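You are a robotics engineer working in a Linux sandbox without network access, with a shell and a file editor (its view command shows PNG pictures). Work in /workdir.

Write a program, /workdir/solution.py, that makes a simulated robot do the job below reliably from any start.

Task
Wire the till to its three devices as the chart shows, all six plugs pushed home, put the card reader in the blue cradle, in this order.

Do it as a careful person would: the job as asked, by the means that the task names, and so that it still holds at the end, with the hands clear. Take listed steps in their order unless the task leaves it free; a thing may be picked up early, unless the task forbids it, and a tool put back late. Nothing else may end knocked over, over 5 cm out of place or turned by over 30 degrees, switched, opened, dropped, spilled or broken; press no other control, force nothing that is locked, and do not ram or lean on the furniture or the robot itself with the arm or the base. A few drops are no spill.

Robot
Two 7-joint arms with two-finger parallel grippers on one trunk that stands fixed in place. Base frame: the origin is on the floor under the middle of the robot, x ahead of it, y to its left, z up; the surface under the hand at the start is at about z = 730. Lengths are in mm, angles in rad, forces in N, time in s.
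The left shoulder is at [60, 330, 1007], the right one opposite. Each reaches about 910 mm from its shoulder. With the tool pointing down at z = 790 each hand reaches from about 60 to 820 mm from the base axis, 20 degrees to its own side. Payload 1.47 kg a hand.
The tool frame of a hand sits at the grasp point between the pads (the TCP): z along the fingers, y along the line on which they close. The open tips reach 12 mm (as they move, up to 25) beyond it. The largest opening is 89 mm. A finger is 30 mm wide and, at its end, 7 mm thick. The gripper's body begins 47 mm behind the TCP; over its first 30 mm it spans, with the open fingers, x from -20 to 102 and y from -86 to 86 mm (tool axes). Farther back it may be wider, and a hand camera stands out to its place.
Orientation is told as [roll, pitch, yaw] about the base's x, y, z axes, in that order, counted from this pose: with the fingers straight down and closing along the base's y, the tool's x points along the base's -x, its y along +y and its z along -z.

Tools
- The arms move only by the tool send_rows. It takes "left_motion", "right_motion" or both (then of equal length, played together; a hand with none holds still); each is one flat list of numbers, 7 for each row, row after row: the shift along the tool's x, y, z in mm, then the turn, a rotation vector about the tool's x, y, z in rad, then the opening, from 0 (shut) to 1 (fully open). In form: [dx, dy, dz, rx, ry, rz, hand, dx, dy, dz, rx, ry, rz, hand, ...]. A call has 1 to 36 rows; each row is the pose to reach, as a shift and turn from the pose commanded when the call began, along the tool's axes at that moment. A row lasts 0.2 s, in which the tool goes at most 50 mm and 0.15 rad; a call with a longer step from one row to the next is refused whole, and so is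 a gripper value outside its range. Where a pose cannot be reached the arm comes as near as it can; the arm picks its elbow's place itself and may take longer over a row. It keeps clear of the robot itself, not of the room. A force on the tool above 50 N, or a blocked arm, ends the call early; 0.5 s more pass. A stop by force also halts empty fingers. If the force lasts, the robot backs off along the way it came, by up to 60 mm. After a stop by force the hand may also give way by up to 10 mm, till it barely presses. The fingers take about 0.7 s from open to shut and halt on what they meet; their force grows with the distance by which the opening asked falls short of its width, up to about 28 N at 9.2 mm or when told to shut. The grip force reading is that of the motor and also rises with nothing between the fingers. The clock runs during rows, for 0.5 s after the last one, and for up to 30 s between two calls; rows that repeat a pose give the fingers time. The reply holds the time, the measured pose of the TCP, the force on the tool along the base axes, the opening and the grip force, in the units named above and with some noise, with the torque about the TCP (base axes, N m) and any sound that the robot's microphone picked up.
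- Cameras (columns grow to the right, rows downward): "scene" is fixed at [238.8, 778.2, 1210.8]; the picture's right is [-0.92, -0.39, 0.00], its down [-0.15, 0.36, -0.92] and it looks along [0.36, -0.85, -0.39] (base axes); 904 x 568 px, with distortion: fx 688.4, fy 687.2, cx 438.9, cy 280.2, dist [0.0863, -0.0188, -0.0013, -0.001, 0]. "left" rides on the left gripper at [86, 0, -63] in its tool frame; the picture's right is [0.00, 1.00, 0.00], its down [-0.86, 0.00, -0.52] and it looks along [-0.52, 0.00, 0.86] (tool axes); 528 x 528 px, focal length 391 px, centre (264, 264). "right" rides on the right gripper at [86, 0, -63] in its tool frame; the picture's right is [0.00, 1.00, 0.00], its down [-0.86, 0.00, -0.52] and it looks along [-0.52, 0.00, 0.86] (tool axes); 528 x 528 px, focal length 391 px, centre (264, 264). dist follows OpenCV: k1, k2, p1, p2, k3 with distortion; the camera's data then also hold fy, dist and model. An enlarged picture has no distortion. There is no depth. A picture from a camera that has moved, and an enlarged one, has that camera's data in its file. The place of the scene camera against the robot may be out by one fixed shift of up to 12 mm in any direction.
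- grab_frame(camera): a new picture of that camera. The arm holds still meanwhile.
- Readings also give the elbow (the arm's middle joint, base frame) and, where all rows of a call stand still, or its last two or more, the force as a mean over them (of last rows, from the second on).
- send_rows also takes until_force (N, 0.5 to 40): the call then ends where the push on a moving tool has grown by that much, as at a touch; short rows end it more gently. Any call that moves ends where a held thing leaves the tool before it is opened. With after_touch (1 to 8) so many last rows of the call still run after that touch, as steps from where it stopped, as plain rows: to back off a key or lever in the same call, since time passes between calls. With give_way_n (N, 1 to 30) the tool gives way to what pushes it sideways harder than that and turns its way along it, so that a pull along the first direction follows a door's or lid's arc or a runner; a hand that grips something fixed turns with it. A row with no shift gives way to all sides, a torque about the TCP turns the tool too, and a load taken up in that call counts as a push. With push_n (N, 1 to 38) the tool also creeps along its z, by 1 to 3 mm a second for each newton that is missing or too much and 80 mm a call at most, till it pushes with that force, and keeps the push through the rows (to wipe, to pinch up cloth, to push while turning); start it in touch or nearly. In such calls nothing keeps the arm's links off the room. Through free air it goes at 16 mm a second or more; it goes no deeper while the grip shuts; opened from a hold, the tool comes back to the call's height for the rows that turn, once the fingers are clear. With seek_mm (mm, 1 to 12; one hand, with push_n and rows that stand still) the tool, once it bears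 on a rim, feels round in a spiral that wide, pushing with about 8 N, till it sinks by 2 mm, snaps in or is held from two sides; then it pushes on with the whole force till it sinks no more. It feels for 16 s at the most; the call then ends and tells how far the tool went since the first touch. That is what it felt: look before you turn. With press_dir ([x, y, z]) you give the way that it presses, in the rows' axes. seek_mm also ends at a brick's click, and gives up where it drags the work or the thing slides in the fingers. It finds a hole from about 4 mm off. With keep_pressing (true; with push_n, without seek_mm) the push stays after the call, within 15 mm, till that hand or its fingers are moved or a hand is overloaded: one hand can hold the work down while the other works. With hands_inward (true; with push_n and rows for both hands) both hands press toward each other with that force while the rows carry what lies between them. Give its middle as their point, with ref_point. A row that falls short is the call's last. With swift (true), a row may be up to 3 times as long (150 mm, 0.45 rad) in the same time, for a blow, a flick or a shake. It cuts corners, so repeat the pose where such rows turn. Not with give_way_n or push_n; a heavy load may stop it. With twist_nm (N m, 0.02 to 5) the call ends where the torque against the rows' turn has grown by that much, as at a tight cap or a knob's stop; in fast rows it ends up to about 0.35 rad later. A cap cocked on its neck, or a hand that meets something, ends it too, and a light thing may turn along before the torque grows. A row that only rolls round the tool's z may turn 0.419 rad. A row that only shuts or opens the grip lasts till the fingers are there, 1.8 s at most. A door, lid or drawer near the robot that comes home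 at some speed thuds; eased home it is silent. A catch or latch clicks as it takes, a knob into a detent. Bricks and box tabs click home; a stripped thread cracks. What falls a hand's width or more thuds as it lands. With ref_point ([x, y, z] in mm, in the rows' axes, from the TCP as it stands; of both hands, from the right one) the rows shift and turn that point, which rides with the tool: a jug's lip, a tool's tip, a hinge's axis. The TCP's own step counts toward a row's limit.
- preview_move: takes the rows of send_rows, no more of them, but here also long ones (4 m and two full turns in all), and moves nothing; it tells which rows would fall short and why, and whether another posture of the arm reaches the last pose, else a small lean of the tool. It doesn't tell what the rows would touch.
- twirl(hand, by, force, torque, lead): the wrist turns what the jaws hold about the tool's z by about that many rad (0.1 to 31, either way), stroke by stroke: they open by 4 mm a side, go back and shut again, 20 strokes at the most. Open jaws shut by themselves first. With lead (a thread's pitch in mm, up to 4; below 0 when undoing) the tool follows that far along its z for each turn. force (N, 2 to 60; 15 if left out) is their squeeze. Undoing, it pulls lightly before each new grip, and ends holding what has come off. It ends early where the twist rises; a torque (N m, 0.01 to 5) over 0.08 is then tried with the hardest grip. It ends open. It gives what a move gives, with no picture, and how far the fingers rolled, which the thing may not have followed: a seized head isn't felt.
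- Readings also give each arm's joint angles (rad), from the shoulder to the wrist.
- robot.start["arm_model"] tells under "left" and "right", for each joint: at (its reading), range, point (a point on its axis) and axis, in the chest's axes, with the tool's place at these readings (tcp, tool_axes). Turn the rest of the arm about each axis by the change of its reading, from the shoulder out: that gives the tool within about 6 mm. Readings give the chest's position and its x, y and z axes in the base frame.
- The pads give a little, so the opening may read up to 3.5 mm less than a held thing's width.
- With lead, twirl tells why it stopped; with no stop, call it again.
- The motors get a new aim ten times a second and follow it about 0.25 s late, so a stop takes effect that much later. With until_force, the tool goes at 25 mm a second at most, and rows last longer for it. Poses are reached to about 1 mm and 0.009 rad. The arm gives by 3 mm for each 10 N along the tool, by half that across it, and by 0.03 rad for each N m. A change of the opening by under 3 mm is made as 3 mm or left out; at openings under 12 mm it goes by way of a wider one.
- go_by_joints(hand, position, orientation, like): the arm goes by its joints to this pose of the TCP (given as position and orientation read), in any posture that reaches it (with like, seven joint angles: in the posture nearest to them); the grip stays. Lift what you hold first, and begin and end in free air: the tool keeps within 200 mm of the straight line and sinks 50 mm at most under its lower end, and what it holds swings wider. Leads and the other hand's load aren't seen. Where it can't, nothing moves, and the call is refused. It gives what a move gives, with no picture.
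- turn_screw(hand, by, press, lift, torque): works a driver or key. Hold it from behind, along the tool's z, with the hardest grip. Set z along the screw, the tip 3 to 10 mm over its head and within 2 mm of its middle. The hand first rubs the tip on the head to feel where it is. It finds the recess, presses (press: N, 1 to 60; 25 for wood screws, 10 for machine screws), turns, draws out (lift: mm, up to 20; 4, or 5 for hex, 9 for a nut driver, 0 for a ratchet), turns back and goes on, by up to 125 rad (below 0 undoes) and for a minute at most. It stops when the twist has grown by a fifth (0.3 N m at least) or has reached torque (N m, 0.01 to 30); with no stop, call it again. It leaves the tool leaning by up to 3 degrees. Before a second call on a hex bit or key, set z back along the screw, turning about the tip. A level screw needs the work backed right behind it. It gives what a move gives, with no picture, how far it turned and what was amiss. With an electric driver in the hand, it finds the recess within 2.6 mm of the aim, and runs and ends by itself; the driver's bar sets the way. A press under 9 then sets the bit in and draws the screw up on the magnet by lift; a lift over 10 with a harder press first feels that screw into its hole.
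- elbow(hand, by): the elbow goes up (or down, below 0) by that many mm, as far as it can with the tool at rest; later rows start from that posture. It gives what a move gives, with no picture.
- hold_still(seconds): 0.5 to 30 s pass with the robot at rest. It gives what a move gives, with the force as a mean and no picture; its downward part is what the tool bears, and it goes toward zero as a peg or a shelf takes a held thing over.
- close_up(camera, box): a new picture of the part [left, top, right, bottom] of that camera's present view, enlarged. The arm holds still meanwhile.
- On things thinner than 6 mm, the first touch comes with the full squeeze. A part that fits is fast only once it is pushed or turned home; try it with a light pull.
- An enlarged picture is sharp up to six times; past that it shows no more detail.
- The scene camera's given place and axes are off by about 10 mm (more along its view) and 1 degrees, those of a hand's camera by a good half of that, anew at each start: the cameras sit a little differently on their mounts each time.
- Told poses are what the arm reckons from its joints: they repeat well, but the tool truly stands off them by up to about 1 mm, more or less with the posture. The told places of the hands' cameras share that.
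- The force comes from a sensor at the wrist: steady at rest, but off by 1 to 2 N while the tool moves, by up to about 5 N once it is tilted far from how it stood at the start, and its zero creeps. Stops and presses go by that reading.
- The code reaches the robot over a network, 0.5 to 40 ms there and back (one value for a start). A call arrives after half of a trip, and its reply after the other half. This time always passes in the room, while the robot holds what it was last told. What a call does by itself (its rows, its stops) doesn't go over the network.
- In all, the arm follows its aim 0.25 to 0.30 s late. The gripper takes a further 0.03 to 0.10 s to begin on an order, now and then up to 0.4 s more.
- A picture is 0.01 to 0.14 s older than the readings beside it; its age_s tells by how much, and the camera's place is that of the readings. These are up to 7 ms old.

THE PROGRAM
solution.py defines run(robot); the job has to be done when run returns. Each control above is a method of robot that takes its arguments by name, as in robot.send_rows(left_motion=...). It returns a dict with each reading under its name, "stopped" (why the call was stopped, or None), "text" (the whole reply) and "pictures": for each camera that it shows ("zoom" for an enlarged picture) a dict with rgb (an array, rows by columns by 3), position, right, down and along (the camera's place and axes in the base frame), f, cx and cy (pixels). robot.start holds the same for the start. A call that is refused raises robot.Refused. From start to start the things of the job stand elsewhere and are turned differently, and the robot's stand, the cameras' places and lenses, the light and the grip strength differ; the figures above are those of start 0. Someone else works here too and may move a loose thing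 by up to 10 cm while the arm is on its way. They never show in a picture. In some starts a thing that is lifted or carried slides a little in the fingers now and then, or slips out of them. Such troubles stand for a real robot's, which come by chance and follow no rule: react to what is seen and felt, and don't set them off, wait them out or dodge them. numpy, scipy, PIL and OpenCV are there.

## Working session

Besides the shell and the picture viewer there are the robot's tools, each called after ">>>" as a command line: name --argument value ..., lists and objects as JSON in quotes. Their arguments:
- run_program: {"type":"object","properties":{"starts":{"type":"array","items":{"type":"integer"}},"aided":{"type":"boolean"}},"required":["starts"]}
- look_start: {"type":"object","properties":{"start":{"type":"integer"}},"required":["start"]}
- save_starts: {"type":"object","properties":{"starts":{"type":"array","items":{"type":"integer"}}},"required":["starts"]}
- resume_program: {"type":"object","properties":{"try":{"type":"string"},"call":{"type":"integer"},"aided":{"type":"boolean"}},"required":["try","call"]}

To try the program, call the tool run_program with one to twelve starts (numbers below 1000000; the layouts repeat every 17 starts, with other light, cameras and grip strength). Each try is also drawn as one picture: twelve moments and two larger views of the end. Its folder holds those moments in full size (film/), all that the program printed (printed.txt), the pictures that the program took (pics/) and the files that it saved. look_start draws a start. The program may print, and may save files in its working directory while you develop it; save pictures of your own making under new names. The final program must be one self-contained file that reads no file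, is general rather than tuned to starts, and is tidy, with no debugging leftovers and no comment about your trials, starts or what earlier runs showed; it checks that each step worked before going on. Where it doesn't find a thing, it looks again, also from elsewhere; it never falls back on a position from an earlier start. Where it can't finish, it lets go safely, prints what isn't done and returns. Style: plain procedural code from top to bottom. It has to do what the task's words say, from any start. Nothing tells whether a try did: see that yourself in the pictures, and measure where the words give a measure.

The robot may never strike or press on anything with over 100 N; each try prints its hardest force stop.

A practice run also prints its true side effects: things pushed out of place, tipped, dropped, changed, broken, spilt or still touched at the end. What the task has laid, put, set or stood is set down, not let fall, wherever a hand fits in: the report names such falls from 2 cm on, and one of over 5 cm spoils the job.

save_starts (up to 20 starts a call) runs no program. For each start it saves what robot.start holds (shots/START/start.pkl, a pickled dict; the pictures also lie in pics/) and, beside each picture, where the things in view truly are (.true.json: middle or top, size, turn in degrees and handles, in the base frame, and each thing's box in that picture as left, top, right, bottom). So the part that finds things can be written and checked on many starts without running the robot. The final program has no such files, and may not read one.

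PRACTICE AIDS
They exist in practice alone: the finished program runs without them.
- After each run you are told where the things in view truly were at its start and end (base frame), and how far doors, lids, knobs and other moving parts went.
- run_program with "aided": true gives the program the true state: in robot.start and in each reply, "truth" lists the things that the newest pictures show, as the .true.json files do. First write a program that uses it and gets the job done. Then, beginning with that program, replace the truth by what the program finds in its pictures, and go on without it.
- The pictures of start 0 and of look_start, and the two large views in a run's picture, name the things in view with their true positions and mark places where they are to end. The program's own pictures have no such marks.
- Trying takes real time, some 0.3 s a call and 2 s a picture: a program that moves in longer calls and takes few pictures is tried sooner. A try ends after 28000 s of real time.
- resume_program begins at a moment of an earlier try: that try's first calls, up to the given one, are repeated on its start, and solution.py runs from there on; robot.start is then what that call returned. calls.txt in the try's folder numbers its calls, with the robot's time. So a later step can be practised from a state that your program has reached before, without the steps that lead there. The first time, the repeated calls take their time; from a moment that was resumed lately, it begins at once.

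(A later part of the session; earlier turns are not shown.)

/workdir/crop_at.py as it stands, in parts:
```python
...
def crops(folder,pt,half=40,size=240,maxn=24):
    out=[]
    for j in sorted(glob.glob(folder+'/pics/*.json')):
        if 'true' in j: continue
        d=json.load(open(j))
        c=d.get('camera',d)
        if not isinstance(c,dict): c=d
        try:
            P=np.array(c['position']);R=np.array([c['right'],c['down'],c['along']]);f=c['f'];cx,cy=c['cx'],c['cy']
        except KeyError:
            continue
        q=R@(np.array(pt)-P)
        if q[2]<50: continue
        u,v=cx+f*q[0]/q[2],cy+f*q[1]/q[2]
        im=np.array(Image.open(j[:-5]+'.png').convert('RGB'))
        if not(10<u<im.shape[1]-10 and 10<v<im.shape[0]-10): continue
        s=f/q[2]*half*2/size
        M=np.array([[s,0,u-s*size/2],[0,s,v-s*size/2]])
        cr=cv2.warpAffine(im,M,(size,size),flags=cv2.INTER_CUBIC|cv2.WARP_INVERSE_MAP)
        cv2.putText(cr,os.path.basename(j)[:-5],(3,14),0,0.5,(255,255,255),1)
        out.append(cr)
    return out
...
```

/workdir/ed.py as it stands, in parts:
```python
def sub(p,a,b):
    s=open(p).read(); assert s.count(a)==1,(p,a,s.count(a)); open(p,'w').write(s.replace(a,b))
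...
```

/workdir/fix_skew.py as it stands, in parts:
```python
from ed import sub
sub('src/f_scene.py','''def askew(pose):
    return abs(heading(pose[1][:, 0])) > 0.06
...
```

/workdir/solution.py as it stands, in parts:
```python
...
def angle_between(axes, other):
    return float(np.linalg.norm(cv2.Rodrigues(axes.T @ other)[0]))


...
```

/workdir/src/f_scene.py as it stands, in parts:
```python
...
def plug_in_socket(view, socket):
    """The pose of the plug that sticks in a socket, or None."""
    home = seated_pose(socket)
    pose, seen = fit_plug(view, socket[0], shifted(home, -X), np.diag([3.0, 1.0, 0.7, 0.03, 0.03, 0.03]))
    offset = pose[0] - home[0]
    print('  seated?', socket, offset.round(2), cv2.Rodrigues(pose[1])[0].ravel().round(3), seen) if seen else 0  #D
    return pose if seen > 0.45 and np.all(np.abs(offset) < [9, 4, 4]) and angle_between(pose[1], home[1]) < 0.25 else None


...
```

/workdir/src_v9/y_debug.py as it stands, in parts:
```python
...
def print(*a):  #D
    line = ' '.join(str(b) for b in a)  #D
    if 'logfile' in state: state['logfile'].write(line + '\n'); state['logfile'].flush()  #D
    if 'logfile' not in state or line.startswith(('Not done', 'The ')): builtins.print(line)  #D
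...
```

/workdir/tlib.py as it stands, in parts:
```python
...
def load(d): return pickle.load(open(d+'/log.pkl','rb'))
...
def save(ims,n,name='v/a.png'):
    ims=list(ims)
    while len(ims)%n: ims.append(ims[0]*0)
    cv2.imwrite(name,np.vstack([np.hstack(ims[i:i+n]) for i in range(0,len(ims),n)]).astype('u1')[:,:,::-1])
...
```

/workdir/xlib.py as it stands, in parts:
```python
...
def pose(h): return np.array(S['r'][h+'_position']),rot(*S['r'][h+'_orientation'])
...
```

```bash
cd /workdir && cat > fails.py <<'EOF'
import sys,glob
for f in sorted(glob.glob(f'runs/{sys.argv[1]}_start*/log.txt')):
    L=open(f).read().split('\n'); s=None
    for i,l in enumerate(L):
        if l.startswith('DO'): s=i
        if l.startswith('RESULT False'):
            print('==',f[5:-8])
            blk=[x for x in L[s:i] if 'go_b' not in x]
            for x in (blk if len(blk)<14 else blk[:1]+['...']+blk[-12:]): print(x[:170])
            print([x[:90] for x in L[i:i+40] if x.startswith('  reader')][:1])
EOF
python fails.py 023; python - <<'EOF'
import glob,re,numpy as np
for f in sorted(glob.glob('/workdir/runs/01[2-9]_*/log.txt')+glob.glob('/workdir/runs/02*_*/log.txt')):
    L=open(f).read().split('\n')
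    for i,l in enumerate(L):
        m=re.match(r"\s+seated\? \('(\w+)', '(\w+)'\) \[(.*?)\] \[(.*?)\] ([\d.]+)",l)
        if m and float(m[5])>.45:
            o=np.array(m[3].split(),float)
            if o[0]>4.9 or abs(o[2])>2.4: print(f[14:-8],l, L[i+1][:6])
EOF
```

```text
== 023_start210
DO cradle_reader   left [ 0.   11.5   0.33  1.  ] [ 593. -214.  742.]  call 597
   808 l send [557.4, -205.5, 852.1] [-0.003, -0.331, -0.243] F[-0.4, 0.9, -0.1] w88.8 j3,7 0.037,-2.344   
  reader [ 596.2 -212.5  740.3] 2.89 [-0. -0.] 0.33 [0.01, 0.09, 0.03]
  reaim [3.4 1.8 0. ] 0.003 0.0
   811 l send [569.2, -205.5, 827.7] [-0.004, -0.331, -0.251] F[0.1, 1.1, 0.1] w79.6 j3,7 0.04,-2.361   
   812 l send [579.0, -208.2, 800.5] [0.009, -0.332, -0.255] F[-0.3, 0.9, -0.2] w79.6 j3,7 0.037,-2.363   
   814 l send [586.8, -209.9, 772.9] [0.001, -0.326, -0.245] F[-0.2, 1.0, -0.2] w79.6 j3,7 0.038,-2.363 {'until_force': 4.0}  
   815 l send [589.1, -211.1, 767.3] [-0.004, -0.332, -0.243] F[-0.1, 1.3, 0.5] w79.6 j3,7 0.038,-2.36 {'until_force': 4.0}  
   816 l send [589.2, -211.1, 766.9] [-0.004, -0.332, -0.243] F[-0.3, 1.1, 0.2] w0.0 j3,7 0.038,-2.36   
   818 l send [589.2, -211.1, 766.9] [-0.004, -0.332, -0.243] F[-0.3, 1.0, 0.1] w79.6 j3,7 0.038,-2.36   
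   819 l send [582.8, -209.3, 785.5] [-0.002, -0.332, -0.243] F[-0.5, 1.1, -0.7] w79.6 j3,7 0.042,-2.354 {'until_force': 8.0}  
   820 l send [567.5, -205.2, 833.1] [-0.004, -0.332, -0.243] F[0.1, 1.3, -0.1] w79.6 j3,7 0.017,-2.361   
['  reader [ 493.7 -216.3  742. ] 2.9 [-0.01 -0.01] 0.35 [0.01, 0.08, 0.03]']
== 023_start218
DO shift_reader   right [ 0.  11.5  0.   1. ] [ 513. -302.  742.] [ 509. -400.  745.] call 411
...
   567 r send [510.4, -303.6, 829.6] [-0.002, 0.005, -1.786] F[0.3, 0.1, 0.1] w80.0 j3,7 0.016,-1.306   
   568 r send [511.4, -302.6, 798.4] [-0.002, -0.002, -1.775] F[0.2, -0.2, -0.2] w80.0 j3,7 0.016,-1.299   
   570 r send [511.1, -303.1, 771.8] [-0.001, -0.002, -1.785] F[0.1, -0.1, 0.1] w80.0 j3,7 0.016,-1.288 {'until_force': 4.0}  
   571 r send [511.5, -303.2, 764.1] [-0.001, -0.002, -1.785] F[0.1, 0.1, 0.2] w80.0 j3,7 0.016,-1.288 {'until_force': 4.0}  
   573 r send [511.1, -303.2, 764.0] [0.005, 0.002, -1.784] F[0.0, 0.0, 0.1] w55.9 j3,7 0.017,-1.292   
  reader [ 511.4 -304.8  742.7] 1.35 [0.   0.02] 1.97 [0.05, 0.27, 0.98]
  reader [ 511.3 -304.5  742.9] 1.36 [-0.    0.02] 1.97 [0.03, 0.27, 0.99]
  reader [ 512.5 -301.3  744. ] 1.36 [-0.05 -0.04] 1.97 [0.13, 0.66, 0.98]
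  reader [ 511.4 -304.8  742.7] 1.35 [0.   0.03] 1.97 [0.05, 0.27, 0.98]
   576 r send [511.1, -303.2, 764.0] [0.005, 0.002, -1.784] F[0.1, 0.0, 0.1] w80.5 j3,7 0.017,-1.292   
   577 r send [511.0, -303.0, 784.5] [0.005, 0.002, -1.784] F[0.2, -0.1, 0.0] w80.5 j3,7 0.019,-1.292 {'until_force': 8.0}  
   578 r send [510.5, -302.6, 833.9] [0.007, 0.002, -1.784] F[0.0, 0.0, -0.3] w80.5 j3,7 0.024,-1.295   
['  reader [ 513.5 -302.3  742.2] 1.35 [0.01 0.01] 0.75 [0.01, 0.09, 0.02]']
== 023_start218
DO cradle_reader   right [ 0.   11.5   0.33  1.  ] [ 511. -399.  741.]  call 651
...
  reader [ 628.7 -116.4  772.9] -3.14 [-0.04  0.02] 1.24 [0.1, 0.21, 0.07]
  reader in hand [ 2.  -0.4 -7.3] [0.011 0.038 0.003]
   890 r send [623.6, -114.1, 831.4] [0.0, -0.285, -0.002] F[0.0, 0.4, -2.2] w55.9 j3,7 0.417,-2.347 {'until_force': 5.5}  
   892 r send [644.5, -114.5, 831.4] [-0.002, -0.288, -0.002] F[0.0, 0.2, -1.9] w55.9 j3,7 0.41,-2.37 {'until_force': 5.5} stopped in row 2 (right hand): the force on the
   892 r send [643.6, -113.6, 836.8] [-0.002, -0.288, -0.002] F[-0.3, 0.1, -1.7] w55.9 j3,7 0.417,-2.374 {'until_force': 5.5}  
   894 r send [621.2, -115.5, 836.3] [-0.002, -0.288, -0.002] F[-0.1, 0.0, -2.0] w55.9 j3,7 0.424,-2.349 {'until_force': 5.5}  
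   907 r send [509.6, -393.4, 836.6] [-0.002, -0.292, -1.569] F[-0.1, 0.0, -1.6] w55.9 j3,7 0.075,-1.269 {'until_force': 5.5}  
   907 r send [510.6, -392.9, 837.0] [-0.002, -0.292, -1.569] F[-0.1, -0.1, -1.6] w55.9 j3,7 0.075,-1.271 {'until_force': 5.5}  
   911 r send [510.8, -392.7, 778.3] [0.0, -0.292, -1.571] F[-0.4, -0.2, 1.0] w55.9 j3,7 0.044,-1.164 {'until_force': 4.0} stopped in row 15 (right hand): the force on th
   912 r send [510.6, -393.1, 778.1] [-0.001, -0.284, -1.571] F[-0.2, -0.1, -0.1] w79.6 j3,7 0.049,-1.178   
   913 r send [510.6, -387.4, 796.8] [-0.001, -0.284, -1.569] F[-0.1, 0.0, -0.1] w79.6 j3,7 0.065,-1.201 {'until_force': 8.0}  
   914 r send [510.4, -372.8, 845.7] [-0.007, -0.287, -1.569] F[0.0, -0.2, -0.1] w79.6 j3,7 0.099,-1.25   
['  reader [ 513.5 -397.3  741.8] 1.57 [-0.01  0.01] 0.48 [0.01, 0.09, 0.17]']
== 023_start219
DO shift_reader   right [ 0.   11.77  0.    1.  ] [ 576. -296.  742.] [ 526. -401.  742.] call 50
...
   79 r send [577.5, -294.3, 826.5] [0.0, -0.002, 2.784] F[0.1, 0.2, -0.3] w80.0 j3,7 0.005,0.426   
   80 r send [576.9, -294.5, 796.7] [0.0, -0.003, 2.784] F[-0.2, -0.2, 0.3] w80.0 j3,7 0.005,0.428   
   82 r send [577.4, -294.5, 767.9] [-0.003, 0.005, 2.775] F[-0.1, 0.2, 0.3] w80.0 j3,7 0.003,0.433 {'until_force': 4.0}  
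   83 r send [576.0, -293.6, 761.2] [0.001, 0.002, 2.78] F[0.5, 0.0, 0.1] w80.0 j3,7 0.002,0.436 {'until_force': 4.0}  
   84 r send [576.3, -293.6, 761.4] [0.0, 0.002, 2.78] F[0.3, 0.2, 0.1] w56.0 j3,7 0.002,0.435   
  reader [ 563.  -289.1  743.5] -0.38 [-0.05  0.01] 2.85 [0.89, 0.73, 1.18]
  reader [ 560.4 -288.   742.9] -0.37 [0.   0.01] 2.85 [0.86, 0.83, 1.18]
  reader [ 559.3 -287.5  742.8] -0.37 [ 0.02 -0.01] 2.85 [0.84, 0.83, 1.18]
  reader [ 556.8 -286.6  743.8] -0.37 [ 0.09 -0.04] 2.85 [0.91, 0.81, 1.31]
   88 r send [576.3, -293.6, 761.4] [0.0, 0.002, 2.78] F[-0.2, 0.2, -0.5] w80.4 j3,7 0.002,0.435   
   89 r send [576.2, -293.6, 781.0] [0.0, 0.0, 2.78] F[-0.5, -0.3, -0.6] w80.4 j3,7 0.002,0.435 {'until_force': 8.0}  
   90 r send [576.3, -293.4, 830.8] [0.0, 0.002, 2.78] F[-0.2, 0.2, -0.6] w80.4 j3,7 0.002,0.435   
['  reader [ 575.6 -295.3  742.3] -0.36 [-0.01  0.01] 0.36 [0.0, 0.07, 0.02]']
012_start55   seated? ('red', 'cradle') [-5.28  0.26  2.62] [-0.004  0.102 -0.009] 1.0 RESULT
012_start55   seated? ('red', 'cradle') [-6.15  0.15  3.22] [-0.004  0.101 -0.009] 1.0 RESULT
012_start55   seated? ('red', 'cradle') [-5.54  0.32  2.58] [ 0.004  0.078 -0.01 ] 1.0 RESULT
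020_start116   seated? ('blue', 'printer') [ 7.38  0.12 -2.06] [-0.002 -0.008  0.003] 1.0 RESULT
020_start116   seated? ('yellow', 'till') [ 7.99 -0.34 -2.74] [-0.002 -0.012 -0.001] 1.0 RESULT
020_start116   seated? ('blue', 'till') [ 7.69 -0.11 -2.09] [ 0.005  0.002 -0.001] 1.0 RESULT
020_start116   seated? ('yellow', 'till') [ 4.99 -0.72 -0.11] [0.045 0.009 0.024] 0.95   read
020_start116   seated? ('red', 'till') [ 7.54 -0.24 -2.24] [-0.002  0.008  0.001] 1.0 RESULT
020_start87   seated? ('red', 'till') [5.95 0.6  0.14] [0.029 0.011 0.   ] 0.9   seat
020_start87   seated? ('red', 'till') [6.18 0.7  0.19] [0.025 0.014 0.008] 0.85   seat
020_start87   seated? ('yellow', 'till') [ 5.95 -0.06  0.03] [ 0.044 -0.001  0.01 ] 0.95   seat
020_start87   seated? ('red', 'till') [5.98 1.17 0.28] [0.024 0.012 0.008] 0.9   seat
020_start87   seated? ('yellow', 'till') [5.58 0.39 0.1 ] [ 0.039 -0.007  0.009] 0.95   seat
023_start210   seated? ('red', 'till') [ 5.13  0.08 -1.62] [-0.007  0.005 -0.001] 1.0 RESULT
023_start210   seated? ('red', 'till') [ 5.08  0.36 -1.62] [-0.01   0.005  0.001] 1.0 RESULT
023_start210   seated? ('yellow', 'till') [ 5.71  0.01 -2.11] [ 0.002 -0.014  0.001] 1.0 RESULT
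023_start218   seated? ('yellow', 'till') [5.97 1.14 0.07] [0.039 0.007 0.014] 0.95   seat
023_start218   seated? ('yellow', 'till') [5.93 1.31 0.07] [0.037 0.006 0.013] 0.95   seat
023_start218   seated? ('yellow', 'till') [6.08 1.24 0.08] [0.038 0.006 0.012] 0.95   seat
023_start218   seated? ('yellow', 'till') [6.12 1.16 0.15] [ 0.037 -0.     0.014] 0.95   seat
023_start218   seated? ('red', 'till') [6.77 1.85 0.41] [0.02  0.009 0.012] 0.95   seat
023_start218   seated? ('yellow', 'till') [6.06 1.39 0.1 ] [0.04  0.006 0.014] 0.95   seat
023_start218   seated? ('red', 'till') [6.8  1.76 0.38] [0.024 0.008 0.012] 0.95   seat
023_start218   seated? ('yellow', 'till') [6.02 1.18 0.07] [0.039 0.004 0.013] 0.95   seat
023_start218   seated? ('red', 'till') [6.63 1.9  0.39] [0.028 0.008 0.014] 0.95   seat
023_start218   seated? ('yellow', 'till') [5.73 1.26 0.1 ] [0.037 0.006 0.013] 0.95   seat
```

```bash
cd /workdir && python - <<'EOF'
from ed import sub
sub('src/f_scene.py','''    return pose if seen > 0.45 and np.all(np.abs(offset) < [9, 4, 4]) and angle_between(pose[1], home[1]) < 0.25 else None
''','''    in_place = np.all((offset > [-9, -7, -5]) & (offset < [13, 7, 5])) and angle_between(pose[1], home[1]) < 0.25
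    return pose if seen > 0.45 and in_place else None
''')
EOF
python - <<'EOF'
# which logged sightings would be judged differently by the wider limits?
import glob,re,numpy as np
n=0
for f in sorted(glob.glob('/workdir/runs/01[2-9]_*/log.txt')+glob.glob('/workdir/runs/02*_*/log.txt')):
    for l in open(f):
        m=re.match(r"\s+seated\? \('(\w+)', '(\w+)'\) \[(.*?)\] \[(.*?)\] ([\d.]+)",l)
        if m and float(m[5])>.45:
            o=np.array(m[3].split(),float); n+=1
            if np.all(np.abs(o)<[9,4,4])!=np.all((o>[-9,-7,-5])&(o<[13,7,5])): print(f,l)
print(n,'sightings')
EOF
./build.sh final && python lint.py && rm -rf src_v10 && cp -r src src_v10 && cp solution.py solution_final_v10.py && md5sum solution.py && sed -n '/^def perform/,$p' solution.py
```

```text
3160 sightings
1877 solution.py
unused local plan_insert scene 1239
max len 140 over 140: 0 over 120 55
spacing 1026 def sketched(pose):
[(1233, 'def in_the_open(pose):'), (1286, 'if in_the_open(spot):'), (1865, 'print("Not done: the till\'s sockets were not found.")'), (1867, 'print("The robot refused a move:", refusal)'), (1873, 'print(f"Not done: the {colour} plug is not home in the {device}.")'), (1875, 'print("Not done: the card reader is not in its cradle.")'), (1877, 'print("The till is wired and the card reader lies in its cradle.")')]
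'e():\n        print("The till is wired and the card reader lies in its cradle.")\n'
0bad8d7aba7ab75d154c551d6dfe807f  solution.py
def perform(plan):
    """Carry out a plan and remember a failure.

    Plugs that may have been tugged loose are due for a look and a push; once the last is in, all are looked at.
    """
    target = plan["thing"].get("socket")
    if target in state["ajar"]:
        state["repushes"].append(target)
    done = plan["do"](plan)
    if not done:
        state["setbacks"].append((compose(plan["grip"]["tool"], plan["grip"]["hold"])[0], plan["grip"]["hand"]))
    if "spot" in plan:
        state["shifts"].append(target)
    tugged = {socket for socket in state["seated"]
              if "pop" in state["heard"] or (state["caught"] and socket[0] == plan["thing"].get("colour"))}
    all_in = target and len(state["seated"]) == len(SOCKETS)
    inspect(SOCKETS if all_in else tugged | ({target} & set(state["ajar"])))
    state["ajar"] = {socket: seated_pose(socket) for socket in tugged & state["seated"]} | state["ajar"]
    state.update(heard="", caught=False)


def work():
    """Look, plan one step and do it, until a last look shows the job done or nothing more can be tried."""
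    idle = 0
    for _ in range(45):
        scene = survey()
        if (state["stowed"] and not not_home()) or idle == 2:
            return
        plan = plan_wiring(scene) if not_home() else plan_stowing(scene)
        idle = 0 if plan else idle + 1
        if plan:
            perform(plan)


def run(robot):
    state.clear()
    state.update(robot=robot, reply=robot.start, opening=dict.fromkeys(SIDE, FULL_OPENING), table=730.0, busy="left",
                 camera_fix={}, lens={}, wood={}, seated=set(), snapped=set(), ajar={}, stowed=False, heard="",
                 caught=False, setbacks=[], shifts=[], repushes=[], series=[], load=None)
    try:
        if find_devices():
            work()
        else:
            print("Not done: the till's sockets were not found.")
    except robot.Refused as refusal:
        print("The robot refused a move:", refusal)
        if state["load"]:
            set_down(state["load"]["hand"], state["load"]["opening"])
    for hand in SIDE:
        rest(hand)
    for colour, device in not_home():
        print(f"Not done: the {colour} plug is not home in the {device}.")
    if not state["stowed"]:
        print("Not done: the card reader is not in its cradle.")
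    elif not not_home():
        print("The till is wired and the card reader lies in its cradle.")
```

```bash
cd /workdir && cat > endview.py <<'EOF'
import sys,glob,json
import numpy as np,cv2
from PIL import Image
def ortho(folder):
    views=[]
    for j in sorted(glob.glob(folder+'/pics/*.json'),key=lambda p:int(p.split('/')[-1].split('_')[0]))[::-1]:
        if 'zoom' in j or 'scene' in j: continue
        c=json.load(open(j))
        if c['position'][2]<1080 or abs(c['along'][1])>0.05: break
        views.append((c,np.array(Image.open(j[:-5]+'.png').convert('RGB'))))
        if len(views)==3: break
    ys=sorted(c['position'][1] for c,_ in views); y0=ys[1]+125; 
    xs=np.arange(870,560,-1.0); yy=np.arange(y0+370,y0-410,-1.0)
    G=np.stack(np.broadcast_arrays(xs[:,None],yy[None,:],760.0),-1)
    out=np.zeros(G.shape,'u1')
    for c,im in views:
        q=(G-c['position'])@np.array([c['right'],c['down'],c['along']]).T
        u=(c['cx']+c['f']*q[...,0]/q[...,2]).astype('f4'); v=(c['cy']+c['f']*q[...,1]/q[...,2]).astype('f4')
        k=ys.index(c['position'][1]); lo,hi=[(-1e9,y0-280),(y0-280,y0+38),(y0+38,1e9)][k]
        m=(G[...,1]>=lo)&(G[...,1]<hi)
        out[m]=cv2.remap(im,u,v,cv2.INTER_CUBIC)[m]
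    cv2.putText(out,folder.split('start')[1],(5,300),0,0.8,(255,255,255),2)
    return out
ds=[f'runs/{sys.argv[1]}_start{s}' for s in sys.argv[2].split(',')] if len(sys.argv)>2 else sorted(glob.glob(f'runs/{sys.argv[1]}_start*'))
o=[ortho(d) for d in ds]
if len(o)%2: o.append(o[0]*0)
Image.fromarray(np.vstack([np.hstack(o[i:i+2]) for i in range(0,len(o),2)])).save('m.jpg',quality=88)
EOF
python endview.py 022 206,208,209,210
```

```text
(no output)
```

View /workdir/m.jpg

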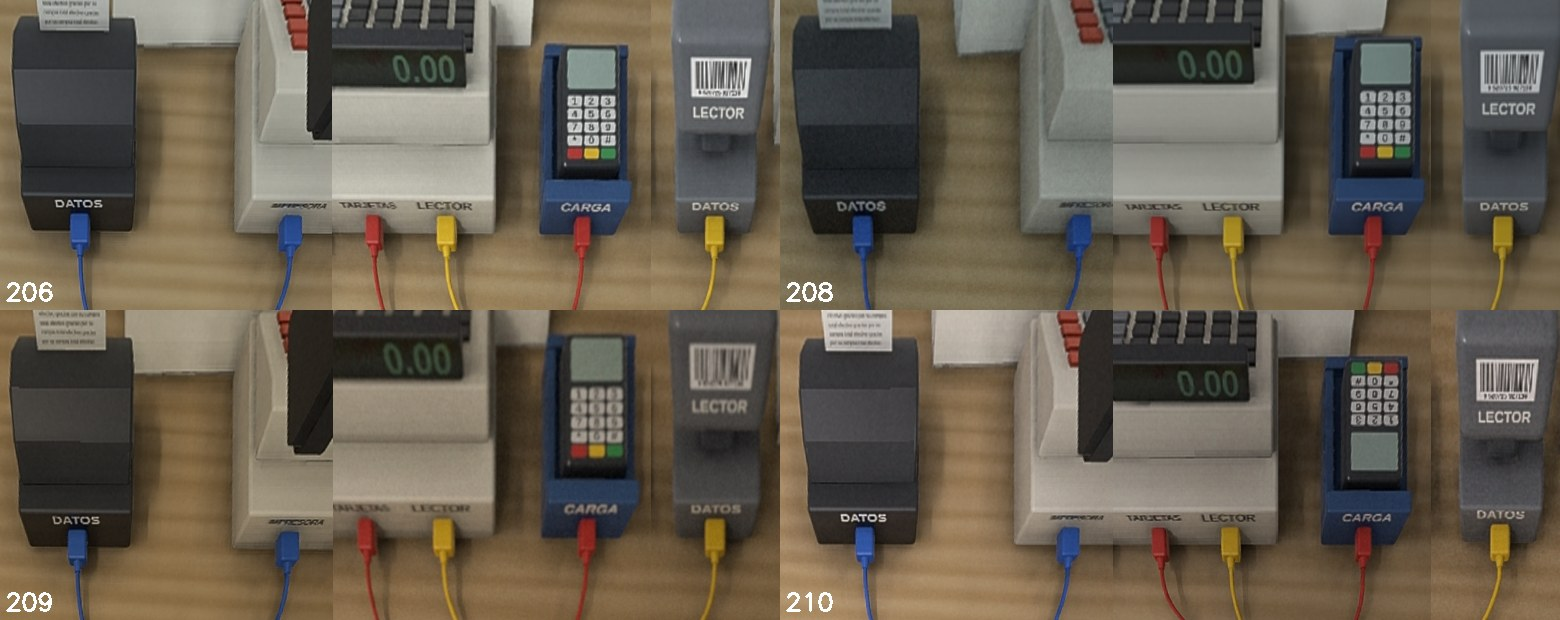

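>>> run_program --starts '[300,301,302,303,304,305,306,307,308,309,310,311]'

```text
start 300: the program ran to its end; ended at 924 s after 697 calls; force stops 0; side effects: none; picture: runs/024_start300/film.png
truly, at the start (base frame, mm): blue lead middle [653.0, 305.0, 733.0]; blue plug middle [755.0, 388.0, 737.0], turned -94.0 degrees; blue plug middle [744.0, 209.0, 737.0], turned -94.0 degrees; yellow lead middle [508.0, 29.0, 733.0]; yellow plug middle [635.0, 108.0, 737.0], turned -105.0 degrees; yellow plug middle [577.0, -104.0, 737.0], turned -105.0 degrees; red lead middle [570.0, -352.0, 733.0]; red plug middle [650.0, -247.0, 737.0], turned -80.0 degrees; red plug middle [680.0, -424.0, 737.0], turned -80.0 degrees; card reader middle [571.0, -388.0, 747.0], turned -96.0 degrees; blue cradle top [793.0, -215.0, 760.0], turned -90.0 degrees
truly, at the end (base frame, mm): blue lead middle [599.0, 183.0, 740.0]; blue plug middle [689.0, 290.0, 754.0], turned -90.0 degrees; blue plug middle [689.0, 75.0, 754.0], turned -90.0 degrees; yellow lead middle [601.0, -209.0, 742.0]; yellow plug middle [691.0, -75.0, 754.0], turned -90.0 degrees; yellow plug middle [691.0, -345.0, 754.0], turned -90.0 degrees; red lead middle [599.0, -107.0, 740.0]; red plug middle [690.0, 0.0, 754.0], turned -90.0 degrees; red plug middle [690.0, -215.0, 754.0], turned -90.0 degrees; card reader middle [791.0, -214.0, 774.0], turned 90.0 degrees; blue cradle top [793.0, -215.0, 760.0], turned -90.0 degrees; party balloon pack middle [597.0, -590.0, 787.0], turned -88.0 degrees; party whistle pack middle [597.0, -670.0, 787.0], turned -87.0 degrees
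The till is wired and the card reader lies in its cradle.

start 301: the program ran to its end; ended at 720 s after 586 calls; force stops 0; side effects: none; picture: runs/024_start301/film.png
truly, at the start (base frame, mm): blue lead middle [538.0, 393.0, 733.0]; blue plug middle [641.0, 476.0, 737.0], turned -94.0 degrees; blue plug middle [627.0, 296.0, 737.0], turned -94.0 degrees; yellow lead middle [414.0, 37.0, 733.0]; yellow plug middle [537.0, 123.0, 737.0], turned -102.0 degrees; yellow plug middle [490.0, -92.0, 737.0], turned -102.0 degrees; red lead middle [495.0, -154.0, 733.0]; red plug middle [586.0, -63.0, 737.0], turned -86.0 degrees; red plug middle [598.0, -242.0, 737.0], turned -86.0 degrees; card reader middle [502.0, -353.0, 744.0], turned 61.0 degrees; blue cradle top [743.0, -115.0, 760.0], turned -90.0 degrees
truly, at the end (base frame, mm): blue lead middle [549.0, 282.0, 741.0]; blue plug middle [639.0, 390.0, 754.0], turned -90.0 degrees; blue plug middle [640.0, 175.0, 754.0], turned -90.0 degrees; yellow lead middle [552.0, -110.0, 740.0]; yellow plug middle [641.0, 25.0, 754.0], turned -90.0 degrees; yellow plug middle [641.0, -245.0, 754.0], turned -90.0 degrees; red lead middle [549.0, -4.0, 741.0]; red plug middle [640.0, 100.0, 754.0], turned -90.0 degrees; red plug middle [640.0, -115.0, 754.0], turned -90.0 degrees; card reader middle [742.0, -115.0, 774.0], turned 90.0 degrees; blue cradle top [743.0, -115.0, 760.0], turned -90.0 degrees; party balloon pack middle [547.0, -490.0, 787.0], turned -88.0 degrees; party whistle pack middle [547.0, -570.0, 787.0], turned -87.0 degrees; birthday candle pack middle [547.0, -650.0, 787.0], turned -94.0 degrees; party whistle pack middle [613.0, -490.0, 787.0], turned -88.0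 degrees; birthday candle pack middle [613.0, -570.0, 787.0], turned -87.0 degrees
The till is wired and the card reader lies in its cradle.

start 302: the program ran to its end; ended at 948 s after 754 calls; force stops 0; side effects: none; picture: runs/024_start302/film.png
truly, at the start (base frame, mm): blue lead middle [500.0, 355.0, 733.0]; blue plug middle [622.0, 408.0, 737.0], turned -109.0 degrees; blue plug middle [562.0, 238.0, 737.0], turned -109.0 degrees; yellow lead middle [611.0, 60.0, 733.0]; yellow plug middle [646.0, 202.0, 737.0], turned -62.0 degrees; yellow plug middle [749.0, 8.0, 737.0], turned -62.0 degrees; red lead middle [521.0, -92.0, 733.0]; red plug middle [577.0, 28.0, 737.0], turned -68.0 degrees; red plug middle [645.0, -139.0, 737.0], turned -68.0 degrees; card reader middle [610.0, -276.0, 744.0], turned 50.0 degrees; blue cradle top [793.0, -65.0, 760.0], turned -90.0 degrees; party balloon pack middle [597.0, -440.0, 787.0], turned -88.0 degrees
truly, at the end (base frame, mm): blue lead middle [599.0, 333.0, 740.0]; blue plug middle [689.0, 440.0, 754.0], turned -90.0 degrees; blue plug middle [689.0, 225.0, 754.0], turned -90.0 degrees; yellow lead middle [604.0, -59.0, 743.0]; yellow plug middle [691.0, 75.0, 754.0], turned -90.0 degrees; yellow plug middle [691.0, -195.0, 754.0], turned -90.0 degrees; red lead middle [599.0, 43.0, 740.0]; red plug middle [690.0, 150.0, 754.0], turned -90.0 degrees; red plug middle [690.0, -65.0, 754.0], turned -90.0 degrees; card reader middle [789.0, -65.0, 774.0], turned 90.0 degrees; blue cradle top [793.0, -65.0, 760.0], turned -90.0 degrees; party whistle pack middle [597.0, -520.0, 787.0], turned -87.0 degrees; party balloon pack middle [597.0, -440.0, 787.0], turned -88.0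 degrees; birthday candle pack middle [597.0, -600.0, 787.0], turned -94.0 degrees; birthday candle pack middle [663.0, -520.0, 787.0], turned -87.0 degrees; card tray middle [630.0, -520.0, 741.0], turned -90.0 degrees
The till is wired and the card reader lies in its cradle.

start 303: the program ran to its end; ended at 780 s after 620 calls; force stops 0; side effects: none; picture: runs/024_start303/film.png
truly, at the start (base frame, mm): blue lead middle [556.0, 421.0, 733.0]; blue plug middle [660.0, 504.0, 737.0], turned -94.0 degrees; blue plug middle [646.0, 324.0, 737.0], turned -94.0 degrees; yellow lead middle [614.0, 12.0, 733.0]; yellow plug middle [665.0, 153.0, 737.0], turned -67.0 degrees; yellow plug middle [751.0, -50.0, 737.0], turned -67.0 degrees; red lead middle [509.0, -44.0, 733.0]; red plug middle [582.0, 67.0, 738.0], turned -76.0 degrees; red plug middle [624.0, -108.0, 737.0], turned -76.0 degrees; card reader middle [510.0, -302.0, 744.0], turned -12.0 degrees; blue cradle top [793.0, -115.0, 760.0], turned -90.0 degrees
truly, at the end (base frame, mm): blue lead middle [599.0, 282.0, 741.0]; blue plug middle [689.0, 390.0, 754.0], turned -90.0 degrees; blue plug middle [689.0, 175.0, 754.0], turned -90.0 degrees; yellow lead middle [602.0, -111.0, 740.0]; yellow plug middle [691.0, 25.0, 754.0], turned -90.0 degrees; yellow plug middle [691.0, -245.0, 754.0], turned -90.0 degrees; red lead middle [599.0, -8.0, 741.0]; red plug middle [690.0, 100.0, 754.0], turned -90.0 degrees; red plug middle [690.0, -115.0, 754.0], turned -90.0 degrees; card reader middle [793.0, -115.0, 774.0], turned 90.0 degrees; blue cradle top [793.0, -115.0, 760.0], turned -90.0 degrees; party balloon pack middle [597.0, -490.0, 787.0], turned -88.0 degrees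; party whistle pack middle [597.0, -570.0, 787.0], turned -87.0 degrees; birthday candle pack middle [597.0, -650.0, 787.0], turned -94.0 degrees; party whistle pack middle [663.0, -490.0, 787.0], turned -88.0 degrees; birthday candle pack middle [663.0, -570.0, 787.0], turned -87.0 degrees
The till is wired and the card reader lies in its cradle.

start 304: the program ran to its end; ended at 1053 s after 808 calls; force stops 0; side effects: none; picture: runs/024_start304/film.png
truly, at the start (base frame, mm): blue lead middle [622.0, 312.0, 733.0]; blue plug middle [642.0, 442.0, 737.0], turned -51.0 degrees; blue plug middle [754.0, 302.0, 737.0], turned -52.0 degrees; yellow lead middle [549.0, 248.0, 734.0]; yellow plug middle [689.0, 277.0, 738.0], turned -131.0 degrees; yellow plug middle [567.0, 94.0, 737.0], turned -126.0 degrees; red lead middle [520.0, -128.0, 733.0]; red plug middle [619.0, -39.0, 737.0], turned -91.0 degrees; red plug middle [615.0, -219.0, 737.0], turned -91.0 degrees; card reader middle [576.0, -293.0, 744.0], turned -111.0 degrees; blue cradle top [793.0, -115.0, 760.0], turned -90.0 degrees; tomato price ticket middle [529.0, 725.0, 757.0], turned -90.0 degrees; breadcrumb price ticket middle [529.0, 800.0, 757.0], turned -90.0 degrees; ticket holder middle [530.0, 800.0, 738.0], turned -90.0 degrees
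truly, at the end (base frame, mm): blue lead middle [599.0, 283.0, 741.0]; blue plug middle [689.0, 390.0, 754.0], turned -90.0 degrees; blue plug middle [689.0, 175.0, 754.0], turned -91.0 degrees; yellow lead middle [602.0, -111.0, 742.0]; yellow plug middle [691.0, 25.0, 754.0], turned -90.0 degrees; yellow plug middle [691.0, -245.0, 754.0], turned -90.0 degrees; red lead middle [599.0, -6.0, 740.0]; red plug middle [690.0, 100.0, 754.0], turned -90.0 degrees; red plug middle [690.0, -115.0, 754.0], turned -90.0 degrees; card reader middle [793.0, -114.0, 774.0], turned 90.0 degrees; blue cradle top [793.0, -115.0, 760.0], turned -90.0 degrees; party balloon pack middle [597.0, -490.0, 787.0], turned -88.0 degrees; party whistle pack middle [597.0, -570.0, 787.0], turned -87.0 degrees; birthday candle pack middle [597.0, -650.0, 787.0], turned -94.0 degrees; party whistle pack middle [663.0, -490.0, 787.0], turned -88.0 degrees
The till is wired and the card reader lies in its cradle.

start 305: the program ran to its end; ended at 894 s after 655 calls; force stops 0; side effects: none; picture: runs/024_start305/film.png
truly, at the start (base frame, mm): blue lead middle [559.0, 290.0, 733.0]; blue plug middle [671.0, 361.0, 737.0], turned -101.0 degrees; blue plug middle [636.0, 184.0, 737.0], turned -101.0 degrees; yellow lead middle [498.0, -146.0, 734.0]; yellow plug middle [605.0, -38.0, 737.0], turned -89.0 degrees; yellow plug middle [595.0, -258.0, 737.0], turned -92.0 degrees; red lead middle [501.0, -278.0, 733.0]; red plug middle [584.0, -179.0, 737.0], turned -82.0 degrees; red plug middle [612.0, -356.0, 737.0], turned -85.0 degrees; card reader middle [629.0, -432.0, 744.0], turned -89.0 degrees; blue cradle top [793.0, -265.0, 760.0], turned -90.0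 degrees; party balloon pack middle [597.0, -640.0, 787.0], turned -88.0 degrees; party whistle pack middle [663.0, -640.0, 787.0], turned -88.0 degrees
truly, at the end (base frame, mm): blue lead middle [599.0, 133.0, 741.0]; blue plug middle [689.0, 240.0, 754.0], turned -90.0 degrees; blue plug middle [689.0, 25.0, 754.0], turned -90.0 degrees; yellow lead middle [601.0, -260.0, 742.0]; yellow plug middle [691.0, -125.0, 754.0], turned -90.0 degrees; yellow plug middle [691.0, -395.0, 754.0], turned -90.0 degrees; red lead middle [599.0, -157.0, 740.0]; red plug middle [690.0, -50.0, 754.0], turned -90.0 degrees; red plug middle [690.0, -265.0, 754.0], turned -90.0 degrees; card reader middle [791.0, -264.0, 774.0], turned -90.0 degrees; blue cradle top [793.0, -265.0, 760.0], turned -90.0 degrees; party balloon pack middle [597.0, -640.0, 787.0], turned -88.0 degrees; party whistle pack middle [597.0, -720.0, 787.0], turned -87.0 degrees
The till is wired and the card reader lies in its cradle.

start 306: the program ran to its end; ended at 815 s after 656 calls; force stops 0; side effects: none; picture: runs/024_start306/film.png
truly, at the start (base frame, mm): blue lead middle [467.0, 225.0, 733.0]; blue plug middle [561.0, 318.0, 737.0], turned -88.0 degrees; blue plug middle [566.0, 138.0, 737.0], turned -88.0 degrees; yellow lead middle [422.0, 53.0, 734.0]; yellow plug middle [501.0, 181.0, 738.0], turned -79.0 degrees; yellow plug middle [544.0, -35.0, 737.0], turned -79.0 degrees; red lead middle [442.0, -166.0, 733.0]; red plug middle [568.0, -125.0, 737.0], turned -115.0 degrees; red plug middle [491.0, -288.0, 737.0], turned -115.0 degrees; card reader middle [613.0, -397.0, 744.0], turned -63.0 degrees; blue cradle top [743.0, -165.0, 760.0],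 turned -90.0 degrees
truly, at the end (base frame, mm): blue lead middle [549.0, 233.0, 741.0]; blue plug middle [639.0, 340.0, 754.0], turned -90.0 degrees; blue plug middle [639.0, 125.0, 754.0], turned -90.0 degrees; yellow lead middle [551.0, -159.0, 742.0]; yellow plug middle [641.0, -25.0, 754.0], turned -90.0 degrees; yellow plug middle [641.0, -295.0, 754.0], turned -90.0 degrees; red lead middle [549.0, -58.0, 740.0]; red plug middle [640.0, 50.0, 754.0], turned -90.0 degrees; red plug middle [640.0, -165.0, 754.0], turned -90.0 degrees; card reader middle [740.0, -166.0, 774.0], turned -90.0 degrees; blue cradle top [743.0, -165.0, 760.0], turned -90.0 degrees; party balloon pack middle [547.0, -540.0, 787.0], turned -88.0 degrees; party whistle pack middle [547.0, -620.0, 787.0], turned -87.0 degrees; birthday candle pack middle [547.0, -700.0, 787.0], turned -94.0 degrees; party whistle pack middle [613.0, -540.0, 787.0], turned -88.0 degrees; birthday candle pack middle [613.0, -620.0, 787.0], turned -87.0 degrees
The till is wired and the card reader lies in its cradle.

start 307: the program ran to its end; ended at 819 s after 624 calls; force stops 0; side effects: none; picture: runs/024_start307/film.png
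truly, at the start (base frame, mm): blue lead middle [409.0, 279.0, 733.0]; blue plug middle [538.0, 309.0, 737.0], turned -120.0 degrees; blue plug middle [448.0, 153.0, 737.0], turned -120.0 degrees; yellow lead middle [546.0, 57.0, 733.0]; yellow plug middle [676.0, 131.0, 737.0], turned -108.0 degrees; yellow plug middle [609.0, -79.0, 737.0], turned -108.0 degrees; red lead middle [509.0, -243.0, 733.0]; red plug middle [618.0, -168.0, 737.0], turned -98.0 degrees; red plug middle [592.0, -346.0, 737.0], turned -98.0 degrees; card reader middle [585.0, -506.0, 744.0], turned 123.0 degrees; blue cradle top [743.0, -265.0, 760.0], turned -90.0 degrees
truly, at the end (base frame, mm): blue lead middle [549.0, 133.0, 740.0]; blue plug middle [639.0, 240.0, 754.0], turned -90.0 degrees; blue plug middle [639.0, 25.0, 754.0], turned -90.0 degrees; yellow lead middle [551.0, -259.0, 741.0]; yellow plug middle [641.0, -125.0, 754.0], turned -90.0 degrees; yellow plug middle [641.0, -395.0, 754.0], turned -90.0 degrees; red lead middle [549.0, -158.0, 740.0]; red plug middle [640.0, -50.0, 754.0], turned -90.0 degrees; red plug middle [640.0, -265.0, 754.0], turned -90.0 degrees; card reader middle [742.0, -265.0, 774.0], turned -90.0 degrees; blue cradle top [743.0, -265.0, 760.0], turned -90.0 degrees; party balloon pack middle [547.0, -640.0, 787.0], turned -88.0 degrees; party whistle pack middle [547.0, -720.0, 787.0], turned -87.0 degrees; party whistle pack middle [613.0, -640.0, 787.0], turned -88.0 degrees
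The till is wired and the card reader lies in its cradle.

start 308: the program ran to its end; ended at 3959 s after 3603 calls; force stops 0; side effects: none; picture: runs/024_start308/film.png
truly, at the start (base frame, mm): blue lead middle [573.0, 341.0, 733.0]; blue plug middle [680.0, 419.0, 737.0], turned -97.0 degrees; blue plug middle [658.0, 240.0, 737.0], turned -97.0 degrees; yellow lead middle [449.0, -22.0, 733.0]; yellow plug middle [506.0, 116.0, 737.0], turned -70.0 degrees; yellow plug middle [583.0, -90.0, 737.0], turned -68.0 degrees; red lead middle [483.0, -87.0, 734.0]; red plug middle [569.0, 11.0, 737.0], turned -85.0 degrees; red plug middle [590.0, -167.0, 737.0], turned -85.0 degrees; card reader middle [579.0, -381.0, 744.0], turned -175.0 degrees; blue cradle top [743.0, -165.0, 760.0], turned -90.0 degrees
truly, at the end (base frame, mm): blue lead middle [511.0, 255.0, 733.0]; blue plug middle [545.0, 338.0, 737.0], turned -89.0 degrees; blue plug middle [656.0, 238.0, 737.0], turned -71.0 degrees; yellow plug middle [560.0, -222.0, 737.0], turned -99.0 degrees; red lead middle [546.0, -58.0, 740.0]; red plug middle [634.0, 49.0, 752.0], turned -88.0 degrees; red plug middle [639.0, -165.0, 755.0], turned -90.0 degrees; card reader middle [554.0, -419.0, 744.0], turned -180.0 degrees; blue cradle top [743.0, -165.0, 760.0], turned -90.0 degrees; party balloon pack middle [547.0, -540.0, 787.0], turned -88.0 degrees; party whistle pack middle [547.0, -620.0, 787.0], turned -87.0 degrees; birthday candle pack middle [547.0, -700.0, 787.0], turned -94.0 degrees; party whistle pack middle [613.0, -540.0, 787.0], turned -88.0 degrees; birthday candle pack middle [613.0, -620.0, 787.0], turned -87.0 degrees; card tray middle [580.0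, -620.0, 741.0], turned -90.0 degrees; party balloon pack middle [613.0, -700.0, 787.0], turned -94.0 degrees
Not done: the blue plug is not home in the printer.
Not done: the blue plug is not home in the till.
Not done: the red plug is not home in the till.
Not done: the red plug is not home in the cradle.
Not done: the yellow plug is not home in the till.
Not done: the yellow plug is not home in the scanner.
Not done: the card reader is not in its cradle.

start 309: the program ran to its end; ended at 915 s after 696 calls; force stops 0; side effects: none; picture: runs/024_start309/film.png
truly, at the start (base frame, mm): blue lead middle [576.0, 265.0, 733.0]; blue plug middle [654.0, 372.0, 737.0], turned -79.0 degrees; blue plug middle [688.0, 195.0, 737.0], turned -79.0 degrees; yellow lead middle [536.0, -3.0, 733.0]; yellow plug middle [615.0, 124.0, 737.0], turned -79.0 degrees; yellow plug middle [656.0, -92.0, 737.0], turned -79.0 degrees; red lead middle [614.0, -173.0, 733.0]; red plug middle [754.0, -144.0, 737.0], turned -125.0 degrees; red plug middle [650.0, -291.0, 737.0], turned -125.0 degrees; card reader middle [654.0, -432.0, 744.0], turned 90.0 degrees; blue cradle top [793.0, -215.0, 760.0], turned -90.0 degrees
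truly, at the end (base frame, mm): blue lead middle [599.0, 183.0, 740.0]; blue plug middle [689.0, 290.0, 754.0], turned -90.0 degrees; blue plug middle [689.0, 75.0, 754.0], turned -90.0 degrees; yellow lead middle [601.0, -210.0, 743.0]; yellow plug middle [691.0, -75.0, 754.0], turned -90.0 degrees; yellow plug middle [691.0, -345.0, 754.0], turned -90.0 degrees; red lead middle [599.0, -120.0, 741.0]; red plug middle [690.0, 0.0, 754.0], turned -90.0 degrees; red plug middle [690.0, -215.0, 754.0], turned -90.0 degrees; card reader middle [794.0, -215.0, 774.0], turned -90.0 degrees; blue cradle top [793.0, -215.0, 760.0], turned -90.0 degrees; tomato price ticket middle [529.0, 625.0, 757.0], turned -90.0 degrees; party balloon pack middle [597.0, -590.0, 787.0], turned -88.0 degrees; breadcrumb price ticket middle [529.0, 700.0, 757.0], turned -90.0 degrees; ticket holder middle [530.0, 700.0, 738.0], turned -90.0 degrees; party whistle pack middle [597.0, -670.0, 787.0], turned -87.0 degrees
The till is wired and the card reader lies in its cradle.

start 310: the program ran to its end; ended at 869 s after 663 calls; force stops 0; side effects: none; picture: runs/024_start310/film.png
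truly, at the start (base frame, mm): blue lead middle [467.0, 110.0, 734.0]; blue plug middle [499.0, 239.0, 737.0], turned -56.0 degrees; blue plug middle [597.0, 88.0, 737.0], turned -57.0 degrees; yellow lead middle [518.0, 62.0, 733.0]; yellow plug middle [622.0, 170.0, 737.0], turned -91.0 degrees; yellow plug middle [619.0, -50.0, 737.0], turned -92.0 degrees; red lead middle [535.0, -360.0, 733.0]; red plug middle [604.0, -247.0, 737.0], turned -74.0 degrees; red plug middle [653.0, -420.0, 737.0], turned -74.0 degrees; card reader middle [563.0, -409.0, 747.0], turned 165.0 degrees; blue cradle top [743.0, -215.0, 760.0], turned -90.0 degrees; party whistle pack middle [547.0, -670.0, 787.0], turned -87.0 degrees; party balloon pack middle [547.0, -590.0, 787.0], turned -88.0 degrees; birthday candle pack middle [547.0, -750.0, 787.0], turned -94.0 degrees
truly, at the end (base frame, mm): blue lead middle [549.0, 183.0, 740.0]; blue plug middle [639.0, 290.0, 754.0], turned -90.0 degrees; blue plug middle [639.0, 75.0, 754.0], turned -90.0 degrees; yellow lead middle [551.0, -209.0, 742.0]; yellow plug middle [641.0, -75.0, 754.0], turned -90.0 degrees; yellow plug middle [641.0, -345.0, 754.0], turned -90.0 degrees; red lead middle [549.0, -108.0, 740.0]; red plug middle [640.0, 0.0, 754.0], turned -90.0 degrees; red plug middle [640.0, -215.0, 754.0], turned -90.0 degrees; card reader middle [741.0, -215.0, 774.0], turned -90.0 degrees; blue cradle top [743.0, -215.0, 760.0], turned -90.0 degrees; party balloon pack middle [547.0, -590.0, 787.0], turned -88.0 degrees; party whistle pack middle [547.0, -670.0, 787.0], turned -87.0 degrees; party whistle pack middle [613.0, -590.0, 787.0], turned -88.0 degrees; birthday candle pack middle [547.0, -750.0, 787.0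], turned -94.0 degrees; birthday candle pack middle [613.0, -670.0, 787.0], turned -87.0 degrees
The till is wired and the card reader lies in its cradle.

start 311: the program ran to its end; ended at 829 s after 654 calls; force stops 0; side effects: none; picture: runs/024_start311/film.png
truly, at the start (base frame, mm): blue lead middle [488.0, 331.0, 733.0]; blue plug middle [538.0, 454.0, 737.0], turned -65.0 degrees; blue plug middle [613.0, 290.0, 737.0], turned -65.0 degrees; yellow lead middle [466.0, -38.0, 734.0]; yellow plug middle [584.0, 55.0, 737.0], turned -99.0 degrees; yellow plug middle [550.0, -162.0, 738.0], turned -99.0 degrees; red lead middle [508.0, -152.0, 733.0]; red plug middle [624.0, -88.0, 737.0], turned -104.0 degrees; red plug middle [580.0, -263.0, 737.0], turned -104.0 degrees; card reader middle [530.0, -371.0, 744.0], turned -179.0 degrees; blue cradle top [743.0, -165.0, 760.0], turned -90.0 degrees
truly, at the end (base frame, mm): blue lead middle [549.0, 233.0, 740.0]; blue plug middle [639.0, 340.0, 754.0], turned -90.0 degrees; blue plug middle [639.0, 125.0, 754.0], turned -90.0 degrees; yellow lead middle [551.0, -159.0, 742.0]; yellow plug middle [641.0, -25.0, 754.0], turned -90.0 degrees; yellow plug middle [641.0, -295.0, 754.0], turned -90.0 degrees; red lead middle [549.0, -57.0, 741.0]; red plug middle [640.0, 50.0, 754.0], turned -90.0 degrees; red plug middle [640.0, -165.0, 754.0], turned -90.0 degrees; card reader middle [742.0, -166.0, 774.0], turned -90.0 degrees; blue cradle top [743.0, -165.0, 760.0], turned -90.0 degrees; party balloon pack middle [547.0, -540.0, 787.0], turned -88.0 degrees; tomato price ticket middle [479.0, 675.0, 757.0], turned -90.0 degrees; party whistle pack middle [547.0,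 -620.0, 787.0], turned -87.0 degrees; birthday candle pack middle [547.0, -700.0, 787.0], turned -94.0 degrees; party whistle pack middle [613.0, -540.0, 787.0], turned -88.0 degrees
The till is wired and the card reader lies in its cradle.
```

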